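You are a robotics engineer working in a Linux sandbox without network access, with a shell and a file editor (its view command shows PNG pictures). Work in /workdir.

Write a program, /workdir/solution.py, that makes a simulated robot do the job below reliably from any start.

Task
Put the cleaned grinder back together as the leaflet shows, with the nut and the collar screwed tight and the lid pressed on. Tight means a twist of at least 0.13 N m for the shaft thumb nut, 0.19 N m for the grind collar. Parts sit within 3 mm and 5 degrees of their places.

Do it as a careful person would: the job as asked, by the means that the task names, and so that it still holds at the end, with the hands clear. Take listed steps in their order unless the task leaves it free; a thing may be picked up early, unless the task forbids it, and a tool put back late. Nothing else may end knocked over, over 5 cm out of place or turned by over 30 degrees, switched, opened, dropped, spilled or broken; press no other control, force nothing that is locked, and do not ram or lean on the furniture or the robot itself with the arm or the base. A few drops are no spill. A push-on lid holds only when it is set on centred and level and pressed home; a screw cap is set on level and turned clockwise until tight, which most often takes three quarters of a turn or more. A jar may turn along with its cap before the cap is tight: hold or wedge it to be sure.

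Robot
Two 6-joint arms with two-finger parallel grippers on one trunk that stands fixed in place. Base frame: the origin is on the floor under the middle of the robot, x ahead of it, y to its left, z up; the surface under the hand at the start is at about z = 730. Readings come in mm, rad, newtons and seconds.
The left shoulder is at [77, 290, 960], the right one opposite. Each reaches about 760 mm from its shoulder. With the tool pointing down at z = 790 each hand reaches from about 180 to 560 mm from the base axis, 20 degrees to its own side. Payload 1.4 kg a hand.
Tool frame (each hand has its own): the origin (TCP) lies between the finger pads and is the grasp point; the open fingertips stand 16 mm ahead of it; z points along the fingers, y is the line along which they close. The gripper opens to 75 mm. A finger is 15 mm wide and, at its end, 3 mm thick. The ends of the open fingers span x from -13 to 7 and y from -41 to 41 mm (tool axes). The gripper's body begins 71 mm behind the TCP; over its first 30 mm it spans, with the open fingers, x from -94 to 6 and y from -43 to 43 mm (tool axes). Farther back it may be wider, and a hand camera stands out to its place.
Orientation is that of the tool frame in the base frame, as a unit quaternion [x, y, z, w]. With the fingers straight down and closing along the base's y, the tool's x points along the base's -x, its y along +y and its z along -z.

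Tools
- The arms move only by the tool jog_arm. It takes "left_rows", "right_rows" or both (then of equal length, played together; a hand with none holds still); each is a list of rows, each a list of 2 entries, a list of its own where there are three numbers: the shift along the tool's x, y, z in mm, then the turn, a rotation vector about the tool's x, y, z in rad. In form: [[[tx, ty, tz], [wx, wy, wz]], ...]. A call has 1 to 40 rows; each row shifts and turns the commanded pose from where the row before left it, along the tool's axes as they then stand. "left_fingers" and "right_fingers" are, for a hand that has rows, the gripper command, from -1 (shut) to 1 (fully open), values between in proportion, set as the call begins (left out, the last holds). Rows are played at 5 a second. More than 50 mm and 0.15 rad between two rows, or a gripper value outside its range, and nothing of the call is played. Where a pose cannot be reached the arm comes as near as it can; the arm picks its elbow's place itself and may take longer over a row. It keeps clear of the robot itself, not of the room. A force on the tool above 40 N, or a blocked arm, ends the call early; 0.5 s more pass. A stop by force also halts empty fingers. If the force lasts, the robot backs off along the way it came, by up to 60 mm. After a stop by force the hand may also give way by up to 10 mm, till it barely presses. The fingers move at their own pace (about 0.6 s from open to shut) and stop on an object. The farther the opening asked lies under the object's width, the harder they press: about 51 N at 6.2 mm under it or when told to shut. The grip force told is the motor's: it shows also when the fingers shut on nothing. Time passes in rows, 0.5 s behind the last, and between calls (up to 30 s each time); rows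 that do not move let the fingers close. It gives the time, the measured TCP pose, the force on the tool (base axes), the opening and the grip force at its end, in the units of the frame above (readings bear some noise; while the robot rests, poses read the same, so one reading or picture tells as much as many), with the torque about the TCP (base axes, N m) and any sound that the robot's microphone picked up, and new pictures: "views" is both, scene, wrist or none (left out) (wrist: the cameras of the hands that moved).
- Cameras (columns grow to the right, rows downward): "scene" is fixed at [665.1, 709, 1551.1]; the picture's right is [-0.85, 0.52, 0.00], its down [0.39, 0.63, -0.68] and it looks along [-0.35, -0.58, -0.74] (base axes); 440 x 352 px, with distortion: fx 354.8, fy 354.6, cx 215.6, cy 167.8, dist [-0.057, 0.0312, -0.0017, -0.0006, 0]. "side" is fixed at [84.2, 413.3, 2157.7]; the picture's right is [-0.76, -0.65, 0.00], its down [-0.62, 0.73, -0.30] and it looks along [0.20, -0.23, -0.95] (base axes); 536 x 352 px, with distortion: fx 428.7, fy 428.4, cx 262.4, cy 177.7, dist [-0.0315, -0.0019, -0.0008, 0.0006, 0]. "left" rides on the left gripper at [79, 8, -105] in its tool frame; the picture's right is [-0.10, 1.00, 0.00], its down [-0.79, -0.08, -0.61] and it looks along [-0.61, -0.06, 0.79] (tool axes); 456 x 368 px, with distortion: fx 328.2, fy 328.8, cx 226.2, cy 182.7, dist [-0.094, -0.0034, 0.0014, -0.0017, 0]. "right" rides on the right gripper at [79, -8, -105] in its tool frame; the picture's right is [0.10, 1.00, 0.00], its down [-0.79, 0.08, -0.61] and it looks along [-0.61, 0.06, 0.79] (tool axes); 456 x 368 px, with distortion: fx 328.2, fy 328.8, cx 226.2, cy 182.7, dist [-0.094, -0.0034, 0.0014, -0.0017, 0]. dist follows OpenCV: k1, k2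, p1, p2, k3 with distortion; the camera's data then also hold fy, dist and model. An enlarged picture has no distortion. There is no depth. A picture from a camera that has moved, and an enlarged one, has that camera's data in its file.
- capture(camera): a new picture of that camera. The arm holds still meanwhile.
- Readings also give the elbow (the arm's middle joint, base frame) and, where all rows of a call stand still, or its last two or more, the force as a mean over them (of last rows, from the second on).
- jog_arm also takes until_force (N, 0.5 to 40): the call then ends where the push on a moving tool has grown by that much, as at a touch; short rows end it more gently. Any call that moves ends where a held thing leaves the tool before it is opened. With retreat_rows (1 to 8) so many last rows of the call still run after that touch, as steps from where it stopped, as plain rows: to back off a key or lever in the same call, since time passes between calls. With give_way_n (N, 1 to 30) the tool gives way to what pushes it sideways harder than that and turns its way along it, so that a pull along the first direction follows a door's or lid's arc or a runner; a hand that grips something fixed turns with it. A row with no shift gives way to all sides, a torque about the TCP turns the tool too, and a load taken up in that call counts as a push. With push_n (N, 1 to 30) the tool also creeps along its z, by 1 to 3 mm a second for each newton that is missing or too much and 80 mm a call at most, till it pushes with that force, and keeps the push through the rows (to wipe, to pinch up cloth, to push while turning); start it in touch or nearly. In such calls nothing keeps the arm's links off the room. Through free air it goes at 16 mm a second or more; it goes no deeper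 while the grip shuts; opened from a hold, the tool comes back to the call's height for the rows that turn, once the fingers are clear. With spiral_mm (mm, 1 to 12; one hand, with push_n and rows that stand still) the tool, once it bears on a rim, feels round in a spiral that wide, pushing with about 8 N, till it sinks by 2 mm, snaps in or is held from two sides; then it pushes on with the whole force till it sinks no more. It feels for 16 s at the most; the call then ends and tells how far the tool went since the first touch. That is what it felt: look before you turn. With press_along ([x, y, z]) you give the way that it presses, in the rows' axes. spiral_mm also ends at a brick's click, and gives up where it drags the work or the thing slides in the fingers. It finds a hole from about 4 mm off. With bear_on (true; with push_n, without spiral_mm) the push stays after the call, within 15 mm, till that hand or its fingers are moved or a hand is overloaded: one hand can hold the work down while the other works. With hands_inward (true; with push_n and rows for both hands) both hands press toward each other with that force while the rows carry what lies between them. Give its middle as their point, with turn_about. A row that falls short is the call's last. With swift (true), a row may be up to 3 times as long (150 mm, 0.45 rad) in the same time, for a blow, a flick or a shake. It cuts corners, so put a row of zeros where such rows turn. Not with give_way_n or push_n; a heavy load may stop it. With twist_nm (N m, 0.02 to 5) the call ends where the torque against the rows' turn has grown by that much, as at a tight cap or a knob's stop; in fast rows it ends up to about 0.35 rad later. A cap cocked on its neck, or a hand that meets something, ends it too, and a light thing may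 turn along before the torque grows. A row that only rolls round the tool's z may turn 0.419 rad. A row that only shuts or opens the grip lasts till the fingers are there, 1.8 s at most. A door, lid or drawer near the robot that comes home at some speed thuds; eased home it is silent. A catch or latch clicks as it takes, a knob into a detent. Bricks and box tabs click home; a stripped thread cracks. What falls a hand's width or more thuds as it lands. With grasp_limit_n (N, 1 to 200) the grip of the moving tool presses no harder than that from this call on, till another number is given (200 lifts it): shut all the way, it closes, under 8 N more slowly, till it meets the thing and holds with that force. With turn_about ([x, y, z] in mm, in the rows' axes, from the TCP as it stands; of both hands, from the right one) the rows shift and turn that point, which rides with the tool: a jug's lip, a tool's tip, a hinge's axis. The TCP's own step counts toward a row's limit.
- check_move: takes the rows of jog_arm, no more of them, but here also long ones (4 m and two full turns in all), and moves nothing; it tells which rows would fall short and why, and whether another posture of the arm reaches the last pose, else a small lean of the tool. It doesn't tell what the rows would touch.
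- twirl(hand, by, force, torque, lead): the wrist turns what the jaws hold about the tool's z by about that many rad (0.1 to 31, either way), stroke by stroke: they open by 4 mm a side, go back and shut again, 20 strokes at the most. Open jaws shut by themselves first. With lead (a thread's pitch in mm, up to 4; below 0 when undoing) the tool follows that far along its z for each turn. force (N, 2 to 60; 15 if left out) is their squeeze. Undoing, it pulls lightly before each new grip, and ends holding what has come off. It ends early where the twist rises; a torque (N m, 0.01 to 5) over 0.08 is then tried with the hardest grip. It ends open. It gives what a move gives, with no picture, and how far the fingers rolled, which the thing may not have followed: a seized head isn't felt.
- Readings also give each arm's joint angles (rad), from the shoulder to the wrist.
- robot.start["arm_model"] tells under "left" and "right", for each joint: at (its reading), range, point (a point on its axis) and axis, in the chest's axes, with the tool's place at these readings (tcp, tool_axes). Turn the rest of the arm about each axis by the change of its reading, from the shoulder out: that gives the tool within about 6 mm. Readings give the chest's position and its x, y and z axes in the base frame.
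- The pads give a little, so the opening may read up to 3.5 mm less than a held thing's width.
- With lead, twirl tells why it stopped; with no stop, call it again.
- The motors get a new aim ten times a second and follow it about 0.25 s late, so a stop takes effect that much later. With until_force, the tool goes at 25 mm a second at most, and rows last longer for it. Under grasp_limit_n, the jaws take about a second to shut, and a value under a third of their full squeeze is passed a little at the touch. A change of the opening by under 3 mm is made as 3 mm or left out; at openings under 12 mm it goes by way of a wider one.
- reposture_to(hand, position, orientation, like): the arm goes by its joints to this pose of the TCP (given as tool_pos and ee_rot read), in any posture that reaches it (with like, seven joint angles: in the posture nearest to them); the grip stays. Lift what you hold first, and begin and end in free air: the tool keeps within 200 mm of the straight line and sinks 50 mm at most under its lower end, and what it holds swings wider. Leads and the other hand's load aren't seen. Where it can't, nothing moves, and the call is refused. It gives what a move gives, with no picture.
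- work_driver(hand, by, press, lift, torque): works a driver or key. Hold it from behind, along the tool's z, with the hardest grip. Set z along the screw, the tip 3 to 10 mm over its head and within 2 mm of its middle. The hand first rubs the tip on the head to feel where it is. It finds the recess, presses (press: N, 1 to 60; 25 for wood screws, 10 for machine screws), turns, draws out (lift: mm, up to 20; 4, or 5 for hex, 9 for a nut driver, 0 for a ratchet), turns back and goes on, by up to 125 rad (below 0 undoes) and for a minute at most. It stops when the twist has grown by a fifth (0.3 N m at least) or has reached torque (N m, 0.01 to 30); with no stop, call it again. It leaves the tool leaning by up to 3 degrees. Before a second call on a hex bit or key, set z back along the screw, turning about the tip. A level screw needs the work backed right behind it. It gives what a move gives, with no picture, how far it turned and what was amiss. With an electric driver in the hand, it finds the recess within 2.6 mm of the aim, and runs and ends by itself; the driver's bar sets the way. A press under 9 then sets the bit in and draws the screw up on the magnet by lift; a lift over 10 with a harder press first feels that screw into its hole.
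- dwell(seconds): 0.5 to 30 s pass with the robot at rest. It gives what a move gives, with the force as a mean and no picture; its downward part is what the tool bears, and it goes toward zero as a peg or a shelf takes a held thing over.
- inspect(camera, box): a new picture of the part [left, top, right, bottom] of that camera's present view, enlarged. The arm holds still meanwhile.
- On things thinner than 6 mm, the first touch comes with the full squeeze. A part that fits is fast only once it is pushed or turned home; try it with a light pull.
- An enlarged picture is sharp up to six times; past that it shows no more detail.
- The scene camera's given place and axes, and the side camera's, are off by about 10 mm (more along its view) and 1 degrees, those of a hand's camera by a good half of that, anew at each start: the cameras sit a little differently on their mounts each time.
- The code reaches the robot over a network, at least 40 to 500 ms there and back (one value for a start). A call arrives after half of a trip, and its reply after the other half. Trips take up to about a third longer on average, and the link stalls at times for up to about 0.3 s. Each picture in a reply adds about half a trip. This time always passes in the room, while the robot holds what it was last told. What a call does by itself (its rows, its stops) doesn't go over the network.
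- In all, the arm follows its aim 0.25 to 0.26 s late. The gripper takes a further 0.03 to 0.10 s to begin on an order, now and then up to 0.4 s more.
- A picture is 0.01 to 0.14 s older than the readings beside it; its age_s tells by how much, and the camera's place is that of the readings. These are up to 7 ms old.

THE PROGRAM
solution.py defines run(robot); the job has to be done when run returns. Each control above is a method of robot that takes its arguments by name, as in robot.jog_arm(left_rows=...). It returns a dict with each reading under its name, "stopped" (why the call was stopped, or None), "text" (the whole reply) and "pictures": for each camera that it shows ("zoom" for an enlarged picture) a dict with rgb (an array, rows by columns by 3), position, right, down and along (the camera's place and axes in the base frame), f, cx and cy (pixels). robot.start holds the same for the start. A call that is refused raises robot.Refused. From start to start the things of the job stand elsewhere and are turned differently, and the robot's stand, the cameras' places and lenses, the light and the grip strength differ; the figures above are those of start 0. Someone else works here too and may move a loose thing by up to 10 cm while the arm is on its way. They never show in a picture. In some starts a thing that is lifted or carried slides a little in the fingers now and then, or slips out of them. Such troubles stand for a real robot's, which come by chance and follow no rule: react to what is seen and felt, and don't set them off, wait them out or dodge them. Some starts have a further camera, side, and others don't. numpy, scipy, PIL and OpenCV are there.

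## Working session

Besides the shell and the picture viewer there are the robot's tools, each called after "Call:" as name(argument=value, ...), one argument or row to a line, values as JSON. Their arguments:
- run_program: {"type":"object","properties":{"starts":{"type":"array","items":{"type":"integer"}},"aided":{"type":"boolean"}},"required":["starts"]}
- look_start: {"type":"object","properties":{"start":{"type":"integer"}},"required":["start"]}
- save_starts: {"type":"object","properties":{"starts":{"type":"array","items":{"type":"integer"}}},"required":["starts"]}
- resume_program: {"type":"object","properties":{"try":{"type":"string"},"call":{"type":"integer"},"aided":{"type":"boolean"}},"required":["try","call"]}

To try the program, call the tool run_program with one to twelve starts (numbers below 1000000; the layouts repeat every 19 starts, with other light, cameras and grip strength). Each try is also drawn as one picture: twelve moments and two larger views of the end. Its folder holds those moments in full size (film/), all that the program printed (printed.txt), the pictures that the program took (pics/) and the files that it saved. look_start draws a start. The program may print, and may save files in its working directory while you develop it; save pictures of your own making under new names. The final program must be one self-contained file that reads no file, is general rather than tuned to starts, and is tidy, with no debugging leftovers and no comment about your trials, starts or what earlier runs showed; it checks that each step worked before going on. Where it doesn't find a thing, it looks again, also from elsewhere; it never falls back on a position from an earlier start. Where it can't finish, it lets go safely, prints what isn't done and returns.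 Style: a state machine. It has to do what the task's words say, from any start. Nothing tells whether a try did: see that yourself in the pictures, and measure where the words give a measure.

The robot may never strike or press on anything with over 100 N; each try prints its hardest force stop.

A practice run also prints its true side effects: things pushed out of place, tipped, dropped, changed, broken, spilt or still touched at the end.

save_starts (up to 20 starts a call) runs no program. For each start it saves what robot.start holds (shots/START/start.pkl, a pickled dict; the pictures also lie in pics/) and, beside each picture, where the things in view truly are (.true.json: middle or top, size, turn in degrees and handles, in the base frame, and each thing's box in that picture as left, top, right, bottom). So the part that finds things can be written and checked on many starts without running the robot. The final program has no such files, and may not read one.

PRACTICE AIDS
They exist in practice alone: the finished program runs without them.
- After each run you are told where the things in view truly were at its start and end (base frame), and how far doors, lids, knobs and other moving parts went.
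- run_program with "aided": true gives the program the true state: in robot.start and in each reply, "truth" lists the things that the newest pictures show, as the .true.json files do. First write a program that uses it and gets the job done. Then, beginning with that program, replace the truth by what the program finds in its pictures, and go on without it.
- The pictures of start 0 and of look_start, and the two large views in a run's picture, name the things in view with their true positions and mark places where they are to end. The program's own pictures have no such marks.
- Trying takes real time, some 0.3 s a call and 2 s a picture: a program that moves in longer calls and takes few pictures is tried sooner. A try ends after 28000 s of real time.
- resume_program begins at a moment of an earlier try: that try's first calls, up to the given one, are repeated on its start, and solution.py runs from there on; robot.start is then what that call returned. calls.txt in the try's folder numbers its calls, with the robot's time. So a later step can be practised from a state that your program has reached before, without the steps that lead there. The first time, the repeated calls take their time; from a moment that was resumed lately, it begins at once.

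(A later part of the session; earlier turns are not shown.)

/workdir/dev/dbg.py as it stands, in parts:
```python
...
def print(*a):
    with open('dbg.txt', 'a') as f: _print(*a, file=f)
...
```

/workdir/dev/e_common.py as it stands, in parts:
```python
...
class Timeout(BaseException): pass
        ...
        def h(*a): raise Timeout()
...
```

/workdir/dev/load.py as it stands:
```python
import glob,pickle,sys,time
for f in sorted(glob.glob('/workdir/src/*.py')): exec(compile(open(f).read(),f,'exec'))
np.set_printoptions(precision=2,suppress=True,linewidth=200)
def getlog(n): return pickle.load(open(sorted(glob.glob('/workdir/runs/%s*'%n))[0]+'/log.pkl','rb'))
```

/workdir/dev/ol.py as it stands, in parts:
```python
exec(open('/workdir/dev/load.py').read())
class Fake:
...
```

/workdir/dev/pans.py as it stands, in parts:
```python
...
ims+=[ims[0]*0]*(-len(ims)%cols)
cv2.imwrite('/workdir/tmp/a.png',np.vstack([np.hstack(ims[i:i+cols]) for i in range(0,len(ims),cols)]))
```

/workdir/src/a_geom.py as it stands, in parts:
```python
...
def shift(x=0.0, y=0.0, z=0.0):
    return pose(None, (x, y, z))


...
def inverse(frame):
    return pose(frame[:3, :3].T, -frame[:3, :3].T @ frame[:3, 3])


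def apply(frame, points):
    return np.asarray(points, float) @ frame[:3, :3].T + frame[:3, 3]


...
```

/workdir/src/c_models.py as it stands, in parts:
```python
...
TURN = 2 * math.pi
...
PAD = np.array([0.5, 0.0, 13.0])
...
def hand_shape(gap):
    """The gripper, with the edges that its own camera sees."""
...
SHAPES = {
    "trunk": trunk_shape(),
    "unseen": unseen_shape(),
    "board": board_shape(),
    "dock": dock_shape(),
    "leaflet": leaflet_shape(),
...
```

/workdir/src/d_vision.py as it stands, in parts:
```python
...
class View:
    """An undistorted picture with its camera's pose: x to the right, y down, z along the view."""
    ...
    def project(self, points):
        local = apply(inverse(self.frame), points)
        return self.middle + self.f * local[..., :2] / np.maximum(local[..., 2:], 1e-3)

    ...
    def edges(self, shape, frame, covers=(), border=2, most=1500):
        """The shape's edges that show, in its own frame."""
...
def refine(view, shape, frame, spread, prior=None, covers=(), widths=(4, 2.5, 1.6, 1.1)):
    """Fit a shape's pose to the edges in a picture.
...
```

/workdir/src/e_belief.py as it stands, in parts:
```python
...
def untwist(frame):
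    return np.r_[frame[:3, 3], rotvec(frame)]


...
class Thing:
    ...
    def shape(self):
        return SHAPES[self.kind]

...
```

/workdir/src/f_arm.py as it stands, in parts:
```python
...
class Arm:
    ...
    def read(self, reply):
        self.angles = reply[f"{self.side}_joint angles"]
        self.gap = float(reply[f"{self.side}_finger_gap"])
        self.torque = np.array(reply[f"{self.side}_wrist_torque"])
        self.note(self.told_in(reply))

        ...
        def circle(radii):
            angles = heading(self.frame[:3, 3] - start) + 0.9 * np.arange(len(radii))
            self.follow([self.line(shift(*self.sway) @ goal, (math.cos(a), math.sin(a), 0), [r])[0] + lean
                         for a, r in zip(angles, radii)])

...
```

View /workdir/tmp/b.png

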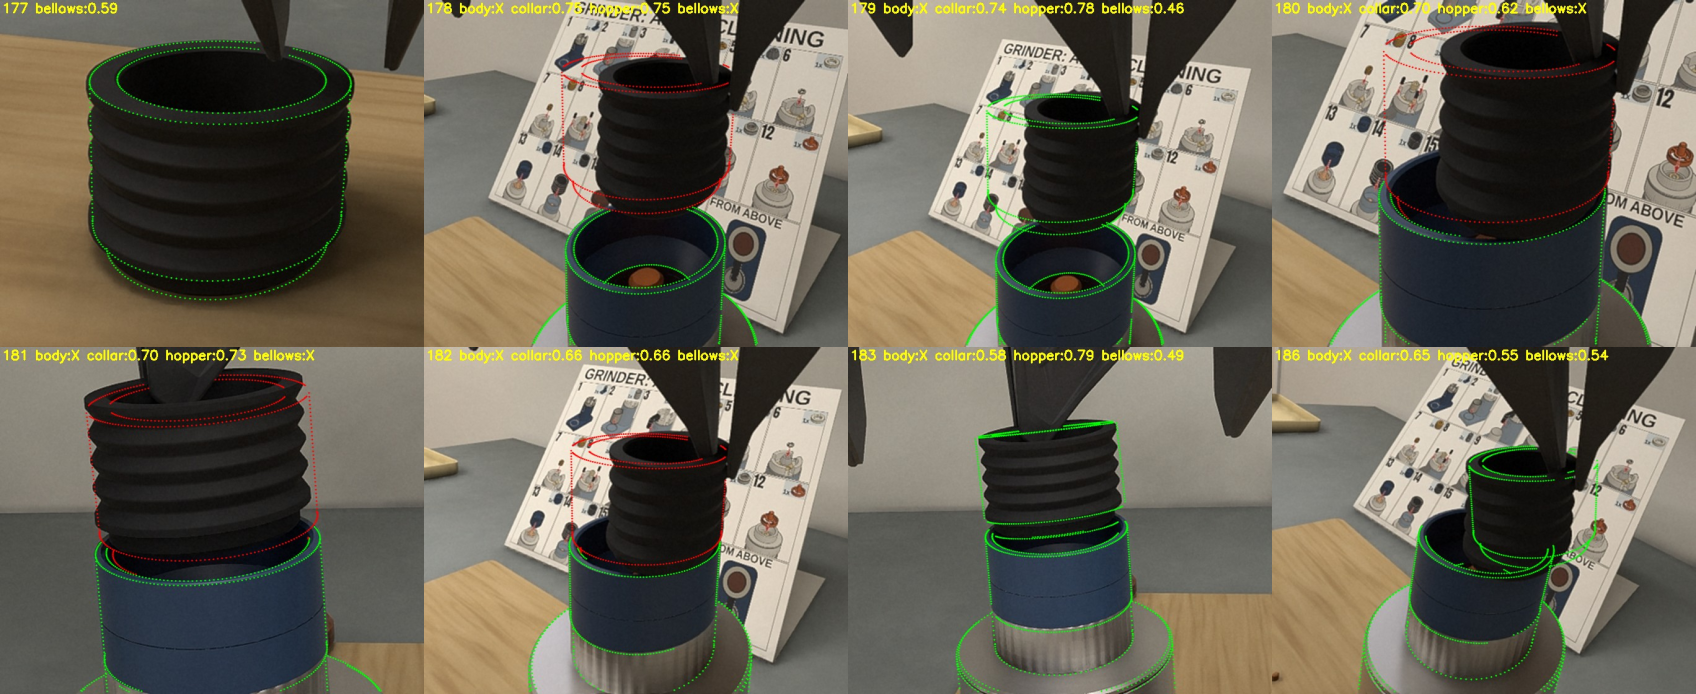

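```bash
cd /workdir && cat src/d_vision.py; sed -n 1,135p src/b_shape.py; sed -n 168,200p src/b_shape.py
```

```text
# ---------------------------------------------------------------- pictures and model fitting

def sample(image, uv):
    """Bilinear samples of an image at points whose last axis is (column, row)."""
    flat = np.ascontiguousarray(uv, np.float32).reshape(-1, 2)
    padded = np.vstack([flat, np.zeros((-len(flat) % 256 + 256, 2), np.float32)]).reshape(-1, 256, 2)
    values = cv2.remap(image, padded, None, cv2.INTER_LINEAR, borderMode=cv2.BORDER_REPLICATE)
    return values.reshape(-1, *image.shape[2:])[:len(flat)].reshape(*uv.shape[:-1], *image.shape[2:])


def camera_frame(picture):
    axes = np.array([picture["right"], picture["down"], picture["along"]]).T
    return pose(Rotation.from_matrix(axes).as_matrix(), picture["position"])


def hidden_by(covers, points, eye):
    """Which points are hidden from a place by things given as (shape, pose, margin)."""
    hidden = np.zeros(len(points), bool)
    if not len(points):
        return hidden
    start = points.mean(axis=0)
    ray, width = eye - start, np.linalg.norm(points - start, axis=1).max()
    for shape, frame, margin in covers:
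        middle = apply(frame, (shape.low + shape.high) / 2) - start
        if norm(middle - ray * min(max(middle @ ray / (ray @ ray), 0), 1)) < width + norm(shape.high - shape.low) / 2:
            back = inverse(frame)
            hidden[~hidden] = shape.hides(apply(back, points[~hidden]), apply(back, eye), margin)
    return hidden


class View:
    """An undistorted picture with its camera's pose: x to the right, y down, z along the view."""

    BINS = 8

    def __init__(self, picture, frame=None):
        self.rgb, self.f = picture["rgb"], picture["f"]
        self.middle = np.array([picture["cx"], picture["cy"]])
        if picture.get("dist") is not None:
            lens, plain = (np.array([(self.f, 0, self.middle[0]), (0, fy, self.middle[1]), (0, 0, 1)])
                           for fy in (picture.get("fy", self.f), self.f))
            self.rgb = cv2.undistort(self.rgb, lens, np.array(picture["dist"], float), None, plain)
        self.told = camera_frame(picture)
        self.frame = self.told if frame is None else frame
        self.size = np.array(self.rgb.shape[1::-1])
        self.responses = {}

    def tone(self):
        return cv2.GaussianBlur(np.log(self.rgb.astype(np.float32) + 30) * 100, (0, 0), 0.7)

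    def cut(self, point=None, radius=0.0):
        """A fresh view of this picture, or of its part within some millimetres of a point."""
        low, high = np.zeros(2, int), self.size
        if point is not None:
            uv, reach = self.project(point), radius * self.scale(point) + 12
            low, high = np.clip(uv - reach, 0, self.size - 16).astype(int), np.clip(uv + reach, 16, self.size).astype(int)
        part = copy.copy(self)
        vars(part).pop("tone", None)
        part.rgb, part.responses = self.rgb[low[1]:high[1], low[0]:high[0]], {}
        part.middle, part.size = self.middle - low, high - low
        return part

    def look_up(self, values, points):
        """What a map of the picture, at any size, holds for points; nothing outside the picture."""
        uv = self.project(points)
        return self.holds(uv) * sample(values.astype(np.float32), (uv + 0.5) * values.shape[1] / self.size[0] - 0.5)

    def pixels(self, step):
        """The middles of the picture's blocks of so many pixels."""
        return np.stack(np.meshgrid(*((np.arange(size // step) + 0.5) * step - 0.5 for size in self.size)), -1)

    @property
    def eye(self):
        return self.frame[:3, 3]

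    def project(self, points):
        local = apply(inverse(self.frame), points)
        return self.middle + self.f * local[..., :2] / np.maximum(local[..., 2:], 1e-3)

    def ray(self, uv):
        flat = (np.asarray(uv, float) - self.middle) / self.f
        return unit(np.concatenate([flat, np.ones_like(flat[..., :1])], -1) @ self.frame[:3, :3].T)

    def ground(self, uv, z):
        ray = self.ray(uv)
        return self.eye + ray * ((z - self.eye[2]) / np.minimum(ray[..., 2:], -0.01))

    def holds(self, uv, border=2):
        return ((uv >= border) & (uv <= self.size - 1 - border)).all(axis=-1)

    def scale(self, points):
        """Pixels to the millimetre at points."""
        return self.f / np.maximum((points - self.eye) @ self.frame[:3, 2], 1.0)

    def normals(self, points, tangents):
        uv = self.project(points)
        along = self.project(points + 0.05 * tangents) - uv
        return uv, unit(along)[:, ::-1] * (1, -1), np.linalg.norm(along, axis=1) / 0.05

    def edges(self, shape, frame, covers=(), border=2, most=1500):
        """The shape's edges that show, in its own frame."""
        eye = apply(inverse(frame), self.eye)
        points, tangents = shape.edges_from(eye)
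        placed = apply(frame, points)
        uv, _, stretch = self.normals(placed, tangents @ frame[:3, :3].T)
        keep = self.holds(uv, border) & (stretch > 0.3 * self.scale(placed))
        keep &= np.cumsum(keep) % (1 + keep.sum() // most) == 0
        keep[keep] = ~shape.hides(points[keep], eye)
        keep[keep] = ~hidden_by(covers, placed[keep], self.eye)
        return points[keep], tangents[keep]

    def response(self, shrink):
        """For each direction, how much edge there is at or next to each pixel of the shrunk picture."""
        if shrink not in self.responses:
            tone = cv2.GaussianBlur(self.tone, (0, 0), 0.3 + 0.25 * shrink)
            dx, dy = (cv2.Sobel(tone, cv2.CV_32F, *order, scale=1 / 8) for order in ((1, 0), (0, 1)))
            xx, yy, xy = (dx * dx).mean(axis=2), (dy * dy).mean(axis=2), (dx * dy).mean(axis=2)
            strength = np.sqrt(xx + yy)
            angle = 0.5 * np.arctan2(2 * xy, xx - yy)
            grid, across = self.pixels(1), np.stack([np.cos(angle), np.sin(angle)], -1)
            crest = (strength >= sample(strength, grid + across)) & (strength >= sample(strength, grid - across))
            strength = crest * strength ** 2 / (strength ** 2 + 2.5 ** 2)
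            maps = []
            for k in range(self.BINS):
                layer = strength * np.maximum(np.cos(2 * angle - 2 * math.pi * k / self.BINS), 0) ** 3
                layer = cv2.dilate(layer.astype(np.float32), np.ones((shrink | 1, shrink | 1)))[::shrink, ::shrink]
                layer = np.maximum(layer, 0.7 * cv2.dilate(layer, np.ones((3, 3))))
                maps.append(layer - 0.6 * cv2.blur(layer, (13, 13)))
            self.responses[shrink] = np.array(maps)
        return self.responses[shrink]

    def slide(self, points, tangents, reach, shrink=2):
        """Score of edges for each shift in the picture of up to `reach` pixels, and the shifts."""
        maps = self.response(shrink)
        r = max(1, round(reach / shrink))
        uv, normal, _ = self.normals(points, tangents)
        bins = np.round(np.arctan2(normal[:, 1], normal[:, 0]) / math.pi * self.BINS).astype(int) % self.BINS
        total = np.zeros((2 * r + 1, 2 * r + 1), np.float32)
        for (u, v), k in zip(np.round(uv / shrink).astype(int).tolist(), bins.tolist()):
            left, top = max(u - r, 0), max(v - r, 0)
            patch = maps[k, top:max(v + r + 1, 0), left:max(u + r + 1, 0)]
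            total[top - v + r:top - v + r + patch.shape[0], left - u + r:left - u + r + patch.shape[1]] += patch
        return total / max(len(uv), 12), np.arange(-r, r + 1) * shrink

    def crests(self, uv, normal, reach):
        """Offsets along the normals at which the colour changes most, and how clear each is."""
        steps = np.arange(-reach - 1.5, reach + 2)
        tangent = normal[:, ::-1] * (1, -1)
        grid = (uv[:, None, None] + steps[:, None, None] * normal[:, None, None]
                + np.array([-1.5, 0, 1.5])[:, None] * tangent[:, None, None])
        profile = sample(self.tone, grid).mean(axis=2)
        slope = np.sqrt((np.diff(profile, axis=1) ** 2).mean(axis=2))
        before, here, after = slope[:, :-2], slope[:, 1:-1], slope[:, 2:]
        crest = (here > before) & (here >= after)
        offsets = steps[1:-2] + 0.5 + 0.5 * (before - after) / np.minimum(before - 2 * here + after, -1e-6) * crest
        return offsets, crest * here ** 2 / (here ** 2 + 3.0 ** 2)


def match(view, points, tangents, width):
    """For each edge point: its normal in the picture, the offset to the likeliest crest, and its weight."""
    uv, normal, _ = view.normals(points, tangents)
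    offsets, clear = view.crests(uv, normal, math.ceil(2.5 * width))
    weights = clear * np.exp(-0.5 * (offsets / width) ** 2)
    best = weights.argmax(axis=1)
    rows = np.arange(len(uv))
    return normal, offsets[rows, best], weights[rows, best] * view.holds(uv)


class Fit:
    """A shape's pose as fitted to a picture; `info` is what the picture alone tells about it."""

    def __init__(self, frame, score, points, info):
        self.frame, self.score, self.points, self.count, self.info = frame, score, points, len(points), info


def refine(view, shape, frame, spread, prior=None, covers=(), widths=(4, 2.5, 1.6, 1.1)):
    """Fit a shape's pose to the edges in a picture.

    The pose is drawn toward `prior`, with the given spreads of its six freedoms (or their information matrix).
    """
    prior = frame if prior is None else prior
    spread = np.asarray(spread, float)
    stiffness = np.diag(spread ** -2.0) if spread.ndim == 1 else spread
    info = np.zeros((6, 6))
    for stage, width in enumerate(widths):
        if stage in (0, len(widths) - 2):
            points, tangents = view.edges(shape, frame, covers)
            if len(points) < 8:
                return Fit(frame, 0.0, points, info)
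        for _ in range(3):
            placed = apply(frame, points)
            normal, offset, weight = match(view, placed, tangents @ frame[:3, :3].T, width)
            local = apply(inverse(view.frame), placed)
            pull = np.c_[normal, -(normal * local[:, :2]).sum(axis=1) / local[:, 2]] * (view.f / local[:, 2:])
            pull = pull @ view.frame[:3, :3].T @ frame[:3, :3]
            jacobian = np.c_[pull, np.cross(points, pull)]
            weight = weight * min(1, 60 / len(points)) / max(0.6 * width, 0.8) ** 2
            info = jacobian.T @ (jacobian * weight[:, None])
            off = inverse(prior) @ frame
            step = np.linalg.solve(info + stiffness,
                                   jacobian.T @ (weight * offset) - stiffness @ np.r_[off[:3, 3], rotvec(off)])
            frame = frame @ twist(step)
    score = match(view, apply(frame, points), tangents @ frame[:3, :3].T, widths[-1])[2].mean()
    return Fit(frame, float(score), points, info)


def search(view, shape, guesses, reach, covers=(), keep=3, level=False):
    """The likeliest poses among guesses that may each be off by `reach` mm across the view.

    With `level` they are moved in their own height, else at their distance from the camera.
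    """
    found = []
    for frame in guesses:
        points, tangents = view.edges(shape, frame, covers, -reach * view.scale(frame[:3, 3]), 350)
        if len(points) < 8:
            continue
        points, tangents = apply(frame, points), tangents @ frame[:3, :3].T
        middle = points.mean(axis=0)
        scale = view.scale(middle)
        total, shifts = view.slide(points, tangents, reach * scale, int(np.clip(round(0.7 * scale), 1, 3)))
        rows, columns = np.nonzero(total == cv2.dilate(total, np.ones((7, 7))))
        for i in np.argsort(-total[rows, columns])[:keep]:
            uv = view.project(middle) + (shifts[columns[i]], shifts[rows[i]])
            ray = view.ray(uv)
            if level:
                place = view.ground(uv, middle[2])
            else:
                place = view.eye + ray * view.f / scale / (ray @ view.frame[:3, 2])
            found.append((float(total[rows[i], columns[i]]), shift(*(place - middle)) @ frame))
    return [frame for _, frame in sorted(found, key=lambda item: -item[0])[:keep]]


def variants(shape, cov, centre):
    """Small turns about a point that cover the doubt about a shape's rotation."""
    step = np.clip(4 / norm((shape.high - shape.low)[:2]), 0.06, 0.14)
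    span = min(2.2 * math.sqrt(cov[5, 5]), shape.period / 2)
    turns = [np.outer(np.arange(-(span // step), span // step + 1) * step, UP)]
    values, axes = np.linalg.eigh(cov[3:5, 3:5])
    for value, axis in zip(values, axes.T):
        count = 2.2 * math.sqrt(max(value, 0)) // 0.18
        turns.append(np.outer(np.arange(-count, count + 1) * 0.18, np.r_[axis, 0]))
    return [shift(*centre) @ spin(*(a + b)) @ spin(*yaw) @ shift(*-centre) for yaw, a, b in itertools.product(*turns)]


# ---------------------------------------------------------------- solid models

def polygon_distance(outline, points):
    """Signed distance of plane points from a polygon, below zero inside."""
    a, b = outline, np.roll(outline, -1, axis=0)
    nearest = np.full(points.shape[:-1], np.inf)
    inside = np.zeros(points.shape[:-1], bool)
    for p, q in zip(a, b):
        along, rel = q - p, points - p
        share = np.clip(rel @ along / max(along @ along, 1e-12), 0, 1)
        nearest = np.minimum(nearest, np.linalg.norm(rel - share[..., None] * along, axis=-1))
        if along[1]:
            inside ^= ((p[1] > points[..., 1]) != (q[1] > points[..., 1])) & \
                      (rel[..., 0] < rel[..., 1] * along[0] / along[1])
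    return np.where(inside, -nearest, nearest)


def beyond(points, low, high):
    """How far points lie outside a box along one of its axes."""
    apart = np.abs(points - (low + high) / 2) - (high - low) / 2
    return np.maximum(np.maximum(apart[:, 0], apart[:, 1]), apart[:, 2])


class Section:
    """A polygon's signed distance, as a table."""

    BORDER = 6.0

    def __init__(self, outline):
        self.outline = np.array(outline, float)
        self.low = self.outline.min(axis=0) - self.BORDER
        self.high = self.outline.max(axis=0) + self.BORDER
        self.cell, self.table = max(0.25, math.sqrt(np.prod(self.high - self.low)) / 400), None

    def distance(self, a, b):
        if self.table is None:
            axes = [np.arange(lo, hi + self.cell, self.cell) for lo, hi in zip(self.low, self.high)]
            self.table = polygon_distance(self.outline, np.stack(np.meshgrid(*axes, indexing="ij"), -1))
        near_a, near_b = np.clip(a, self.low[0], self.high[0]), np.clip(b, self.low[1], self.high[1])
        rows = ((near_a - self.low[0]) / self.cell + 0.5).astype(int)
        columns = ((near_b - self.low[1]) / self.cell + 0.5).astype(int)
        return self.table[rows, columns] + np.hypot(a - near_a, b - near_b)


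class Shape:
    """A rigid thing: solids for hiding and colliding, and edges that show in pictures.

    It looks the same after a turn by `period` about its z; 0 stands for any turn.
    """

    def __init__(self, spacing=1.5, period=0.0):
        self.spacing, self.period = spacing, period
        self.solids, self.flanks = [], []
        self.points, self.tangents = np.zeros((0, 3)), np.zeros((0, 3))
        self.low, self.high = np.full(3, np.inf), np.full(3, -np.inf)

    def solid(self, distance, low, high):
        self.solids.append((distance, np.array(low, float), np.array(high, float)))
        self.low, self.high = np.minimum(self.low, low), np.maximum(self.high, high)

    def edge(self, points, tangents):
        self.points = np.vstack([self.points, points])
        self.tangents = np.vstack([self.tangents, unit(tangents)])

    def count(self, length):
        return max(2, round(length / self.spacing))

    def line(self, start, end):
        start, end = np.array(start, float), np.array(end, float)
        n = self.count(norm(end - start))
        self.edge(start + (np.arange(n)[:, None] + 0.5) / n * (end - start), np.tile(end - start, (n, 1)))

    def circle(self, radius, z, centre=(0, 0), arc=(0, 2 * math.pi)):
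        n = self.count(max(radius, 4) * (arc[1] - arc[0]))
        angles = arc[0] + (np.arange(n) + 0.5) / n * (arc[1] - arc[0])
        c, s = np.cos(angles), np.sin(angles)
        self.edge(np.c_[centre[0] + radius * c, centre[1] + radius * s, np.full(n, z)], np.c_[-s, c, 0 * c])

    def fluted(self, radius, depth, lobes, z, phase=0.0):
        n = self.count(2 * math.pi * radius)
        angles = np.arange(n) / n * 2 * math.pi
        radii = radius + depth * np.cos(lobes * angles + phase)
        points = np.c_[radii * np.cos(angles), radii * np.sin(angles), np.full(n, z)]
        self.edge(points, np.roll(points, -1, axis=0) - np.roll(points, 1, axis=0))

    def lathe(self, profile, rims=(), sides=(), centre=(0, 0), arc=(0, 2 * math.pi)):
        """A turned solid.  Rims are the profile's corners that show, sides the stretches that give an outline."""
        section = Section([(r if r else -20, z) for r, z in profile])
        middle, half = (arc[0] + arc[1]) / 2, (arc[1] - arc[0]) / 2

        def distance(p):
            x, y = p[..., 0] - centre[0], p[..., 1] - centre[1]
            radius = np.hypot(x, y)
            result = section.distance(radius, p[..., 2])
            if half < 3.14:
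                aside = np.abs(wrap(np.arctan2(y, x) - middle)) - half
                aside = radius * np.sin(np.clip(aside, -1.5, 1.5))
                result = np.where((result > 0) & (aside > 0), np.hypot(result, aside), np.maximum(result, aside))
            return result

        extent = [(centre[0] + r * math.cos(angle), centre[1] + r * math.sin(angle), z)
                  for r, z in profile for angle in np.linspace(*arc, 49)]
        self.solid(distance, np.min(extent, axis=0), np.max(extent, axis=0))
        for i in rims:
            self.circle(*profile[i], centre, arc)
        for i in sides:
            self.flanks.append((np.array(centre, float), profile[i], profile[i + 1], middle, half))

    def prism(self, outline, foot, top, frame=np.eye(4), levels=(), corners=()):
        """An outline drawn up along z; it shows at the given levels and upright at the given corners."""
        section, back = Section(outline), inverse(frame)

        def distance(p):
            p = apply(back, p)
            flat = section.distance(p[..., 0], p[..., 1])
            rise = np.maximum(foot - p[..., 2], p[..., 2] - top)
            return np.where((flat > 0) & (rise > 0), np.hypot(flat, rise), np.maximum(flat, rise))

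        ends = apply(frame, [(x, y, z) for x, y in outline for z in (foot, top)])
        self.solid(distance, ends.min(axis=0), ends.max(axis=0))
        for z in levels:
            for a, b in zip(outline, list(outline[1:]) + [outline[0]]):
                self.line(*apply(frame, [(*a, z), (*b, z)]))
        for i in corners:
            self.line(*apply(frame, [(*outline[i], foot), (*outline[i], top)]))

    def box(self, xs, ys, zs, frame=np.eye(4), shown=True):
        outline = [(xs[0], ys[0]), (xs[1], ys[0]), (xs[1], ys[1]), (xs[0], ys[1])]
        self.prism(outline, *zs, frame, zs if shown else (), range(4) if shown else ())

    def hull(self, corners):
        """The convex solid with these corners."""
        planes = np.unique(ConvexHull(corners).equations.round(6), axis=0)
        return np.vstack(points), np.vstack(tangents)

    def hides(self, points, eye, margin=-0.3):
        """Which points the thing hides from a place; all in its own frame."""
        rays = eye - points
        lengths = np.linalg.norm(rays, axis=1)
        rays = rays / lengths[:, None]
        with np.errstate(divide="ignore", invalid="ignore"):
            a, b = (self.low - max(margin, 0) - points) / rays, (self.high + max(margin, 0) - points) / rays
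        enter = np.maximum(np.nanmax(np.minimum(a, b), axis=1), 0.3)
        leave = np.minimum(np.nanmin(np.maximum(a, b), axis=1), lengths)
        hidden = np.zeros(len(points), bool)
        live = np.nonzero(enter < leave)[0]
        travelled = enter[live]
        while len(live):
            room = self.distance(points[live] + travelled[:, None] * rays[live], 8.0) - margin
            hidden[live[room < 0]] = True
            travelled = travelled + np.maximum(room, 0.7)
            going = (room >= 0) & (travelled < leave[live])
            live, travelled = live[going], travelled[going]
        return hidden
```

```bash
cd /workdir && grep -l -i bellows runs/03[0-5]*/dbg.txt; grep -n -i -A14 "bellows" runs/035*/dbg.txt | grep -i "grip (0\|bellows" | cut -c1-150 | head -20
cat > /tmp/sq.py <<'E'
exec(open('/workdir/dev/load.py').read())
class Squashed(Shape):
    def __init__(self, shape, warp):
        self.base, self.warp, self.back = shape, warp, np.linalg.inv(warp); self.period=TURN; self.low,self.high=shape.low,shape.high; self.points=apply(warp,shape.points)
    def edges_from(self, eye):
        p,t=self.base.edges_from(apply(self.back,eye)); return apply(self.warp,p), t@self.warp[:3,:3].T
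    def hides(self, points, eye, margin=-0.3): return self.base.hides(apply(self.back,points),apply(self.back,eye),margin)
ims=[]
for run,ns in (('040_start5',(178,180,181)),('040_start2',(174,177,182)),('040_start4',(160,163))):
    L=pickle.load(open('/workdir/runs/%s/log.pkl'%run,'rb'))
    for e in L:
        if e['n'] in ns and e['kind']=='bellows':
            p=dict(e['pic']); p['rgb']=cv2.imdecode(p['jpg'],1); v=View(p)
            gap,H=min(e['hands'],key=lambda h:h[0]); F=e['frame']; loc=inverse(F)@H; G=loc@shift(*PAD)
            covers=[(hand_shape(round(g)),h,0.8) for g,h in e['hands']]+[(SHAPES[k],f,0.3) for k,f in e['things'] if k in('hopper',)]
            out=[]
            for r in (1,.9,.85,.8,.77,.74,.7,.65):
              for bulge in (1,):
                S=Squashed(SHAPES['bellows'],G@np.diag([bulge,r,bulge,1])@inverse(G))
                f=refine(v,S,F,(1.5,1.5,1.5,.04,.04,.01),F,covers,(8,4,2.5,1.6,1.1)); out.append((f.score,r,f.frame,S))
            print(run,e['n'],gap,' '.join('%.2f:%.2f'%(r,s) for s,r,_,_ in out)); s,r,f,S=max(out,key=lambda o:o[0]); print('    ',untwist(inverse(F@G)@f@G))
            im=np.ascontiguousarray(v.rgb[...,::-1]); im=cv2.resize((255*(im/255)**.55).astype(np.uint8),None,fx=1,fy=1)
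            for u in v.project(apply(f,v.edges(S,f,covers)[0])): cv2.circle(im,tuple((u*16).astype(int)),10,(0,255,0),-1,cv2.LINE_AA,4)
            ims.append(im[::-1,::-1])
cv2.imwrite('/workdir/tmp/a.png',np.vstack([np.hstack(ims[i:i+4]) for i in (0,4)]))
E
export OMP_NUM_THREADS=1 OPENBLAS_NUM_THREADS=1; python3 /tmp/sq.py
```

```text
runs/031_start13/dbg.txt
runs/034_start13/dbg.txt
runs/034_start5/dbg.txt
runs/035_start24/dbg.txt
runs/035_start32/dbg.txt
runs/035_start24/dbg.txt:373:== bellows [c333 t488 r633]
runs/035_start24/dbg.txt:375:   pic76 r bellows 0.79/418 moved(cam) [-1.8  1.  -2.4] err [-1.1 -1.7  0.2] tilt 0.0/0
runs/035_start24/dbg.txt-382-   grip (0, 10) -> 51.0 read-aim [1.86 0.1  1.71]
runs/035_start24/dbg.txt:384:   pic77 r bellows FAIL moved(cam) [0. 0. 0.] err [-0.3 -3.1  1. ] tilt 0.1/0
runs/035_start24/dbg.txt:387:   pic79 r bellows 0.53/412 moved(cam) [-5.  -0.4  0.8] err [ 3.4 -6.5  0.8] tilt 1.8/0
runs/035_start24/dbg.txt:391:   pic81 r bellows 0.56/413 moved(cam) [-0.   0.  -0.5] err [ 2.9 -4.7  1.3] tilt 0.2/1
runs/035_start24/dbg.txt:394:   pic83 l bellows 0.55/274 moved(cam) [ 1.3 -1.4 -0.5] err [ 4.4 -4.6  0.1] tilt 0.4/1
runs/035_start24/dbg.txt:397:   pic84 r bellows FAIL moved(cam) [0. 0. 0.] err [ 4.2 -5.4  3.4] tilt 0.2/2
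runs/035_start24/dbg.txt:400:   pic86 l bellows FAIL moved(cam) [0. 0. 0.] err [ 4.2 -5.4  3.4] tilt 0.2/2
runs/035_start24/dbg.txt:409:   pic87 r bellows FAIL moved(cam) [0. 0. 0.] err [ 4.4 -5.7  2.7] tilt 1.1/2
runs/035_start24/dbg.txt:412:   pic89 l bellows 0.71/252 moved(cam) [-0.8 -3.1 -0.6] err [ 3.8 -5.1 -0.3] tilt 4.1/2
runs/035_start24/dbg.txt:416:   pic90 r bellows FAIL moved(cam) [0. 0. 0.] err [ 5.1 -6.2  1.2] tilt 0.3/3
runs/035_start24/dbg.txt:419:   pic92 l bellows 0.73/285 moved(cam) [-0.1 -1.3 -0. ] err [ 3.8 -4.5  0.2] tilt 0.1/3
runs/035_start24/dbg.txt:434:   pic93 r bellows 0.53/328 moved(cam) [-0.7 -1.3 -0.1] err [ 4.2 -5.6 -1.7] tilt 2.4/3
runs/035_start24/dbg.txt:437:   pic95 l bellows 0.69/243 moved(cam) [-0.4  1.1  0. ] err [ 3.7 -5.7 -0.7] tilt 1.4/3
runs/035_start24/dbg.txt:441:   pic96 r bellows FAIL moved(cam) [0. 0. 0.] err [  6.3  -2.2 -33.7] tilt 0.7/5
runs/035_start24/dbg.txt:444:   pic98 l bellows FAIL moved(cam) [0. 0. 0.] err [  6.3  -2.4 -33.8] tilt 0.7/5
runs/035_start24/dbg.txt:447:CHECKPOINT bellows call 386 [c386 t573 r826]
runs/035_start24/dbg.txt:456:    RECIPES['lid'].seat = (0, 0, true_z(b, 'bellows') + 31); do(b, b.T['lid'][0], True)
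runs/035_start32/dbg.txt:358:== bellows [c328 t509 r864]
040_start5 178 4.8 1.00:0.44 0.90:0.48 0.85:0.50 0.80:0.56 0.77:0.65 0.74:0.66 0.70:0.47 0.65:0.47
     [ 2.23  0.22 -1.22 -0.   -0.01  0.01]
040_start5 180 4.8 1.00:0.37 0.90:0.44 0.85:0.45 0.80:0.50 0.77:0.55 0.74:0.54 0.70:0.50 0.65:0.45
     [-0.07 -0.88 -1.03 -0.    0.    0.01]
040_start5 181 4.8 1.00:0.34 0.90:0.33 0.85:0.36 0.80:0.33 0.77:0.62 0.74:0.65 0.70:0.66 0.65:0.52
     [-1.57  5.06 -2.44  0.02 -0.02 -0.01]
040_start2 174 4.4 1.00:0.30 0.90:0.34 0.85:0.38 0.80:0.38 0.77:0.42 0.74:0.63 0.70:0.63 0.65:0.43
     [-0.38  0.73  1.85  0.02 -0.01 -0.01]
040_start2 177 4.5 1.00:0.25 0.90:0.28 0.85:0.35 0.80:0.44 0.77:0.52 0.74:0.65 0.70:0.65 0.65:0.54
     [ 1.43 -0.21 -1.26  0.02 -0.01 -0.01]
040_start2 182 4.4 1.00:0.38 0.90:0.43 0.85:0.45 0.80:0.50 0.77:0.56 0.74:0.74 0.70:0.76 0.65:0.45
     [ 2.57 -0.02 -2.12 -0.01  0.    0.02]
040_start4 160 5.2 1.00:0.24 0.90:0.31 0.85:0.32 0.80:0.41 0.77:0.46 0.74:0.45 0.70:0.42 0.65:0.40
     [ 1.45 -0.14  0.85  0.01  0.   -0.02]
040_start4 163 5.2 1.00:0.35 0.90:0.40 0.85:0.41 0.80:0.51 0.77:0.54 0.74:0.48 0.70:0.46 0.65:0.45
     [ 0.88 -0.23  2.91  0.01  0.03 -0.01]
```

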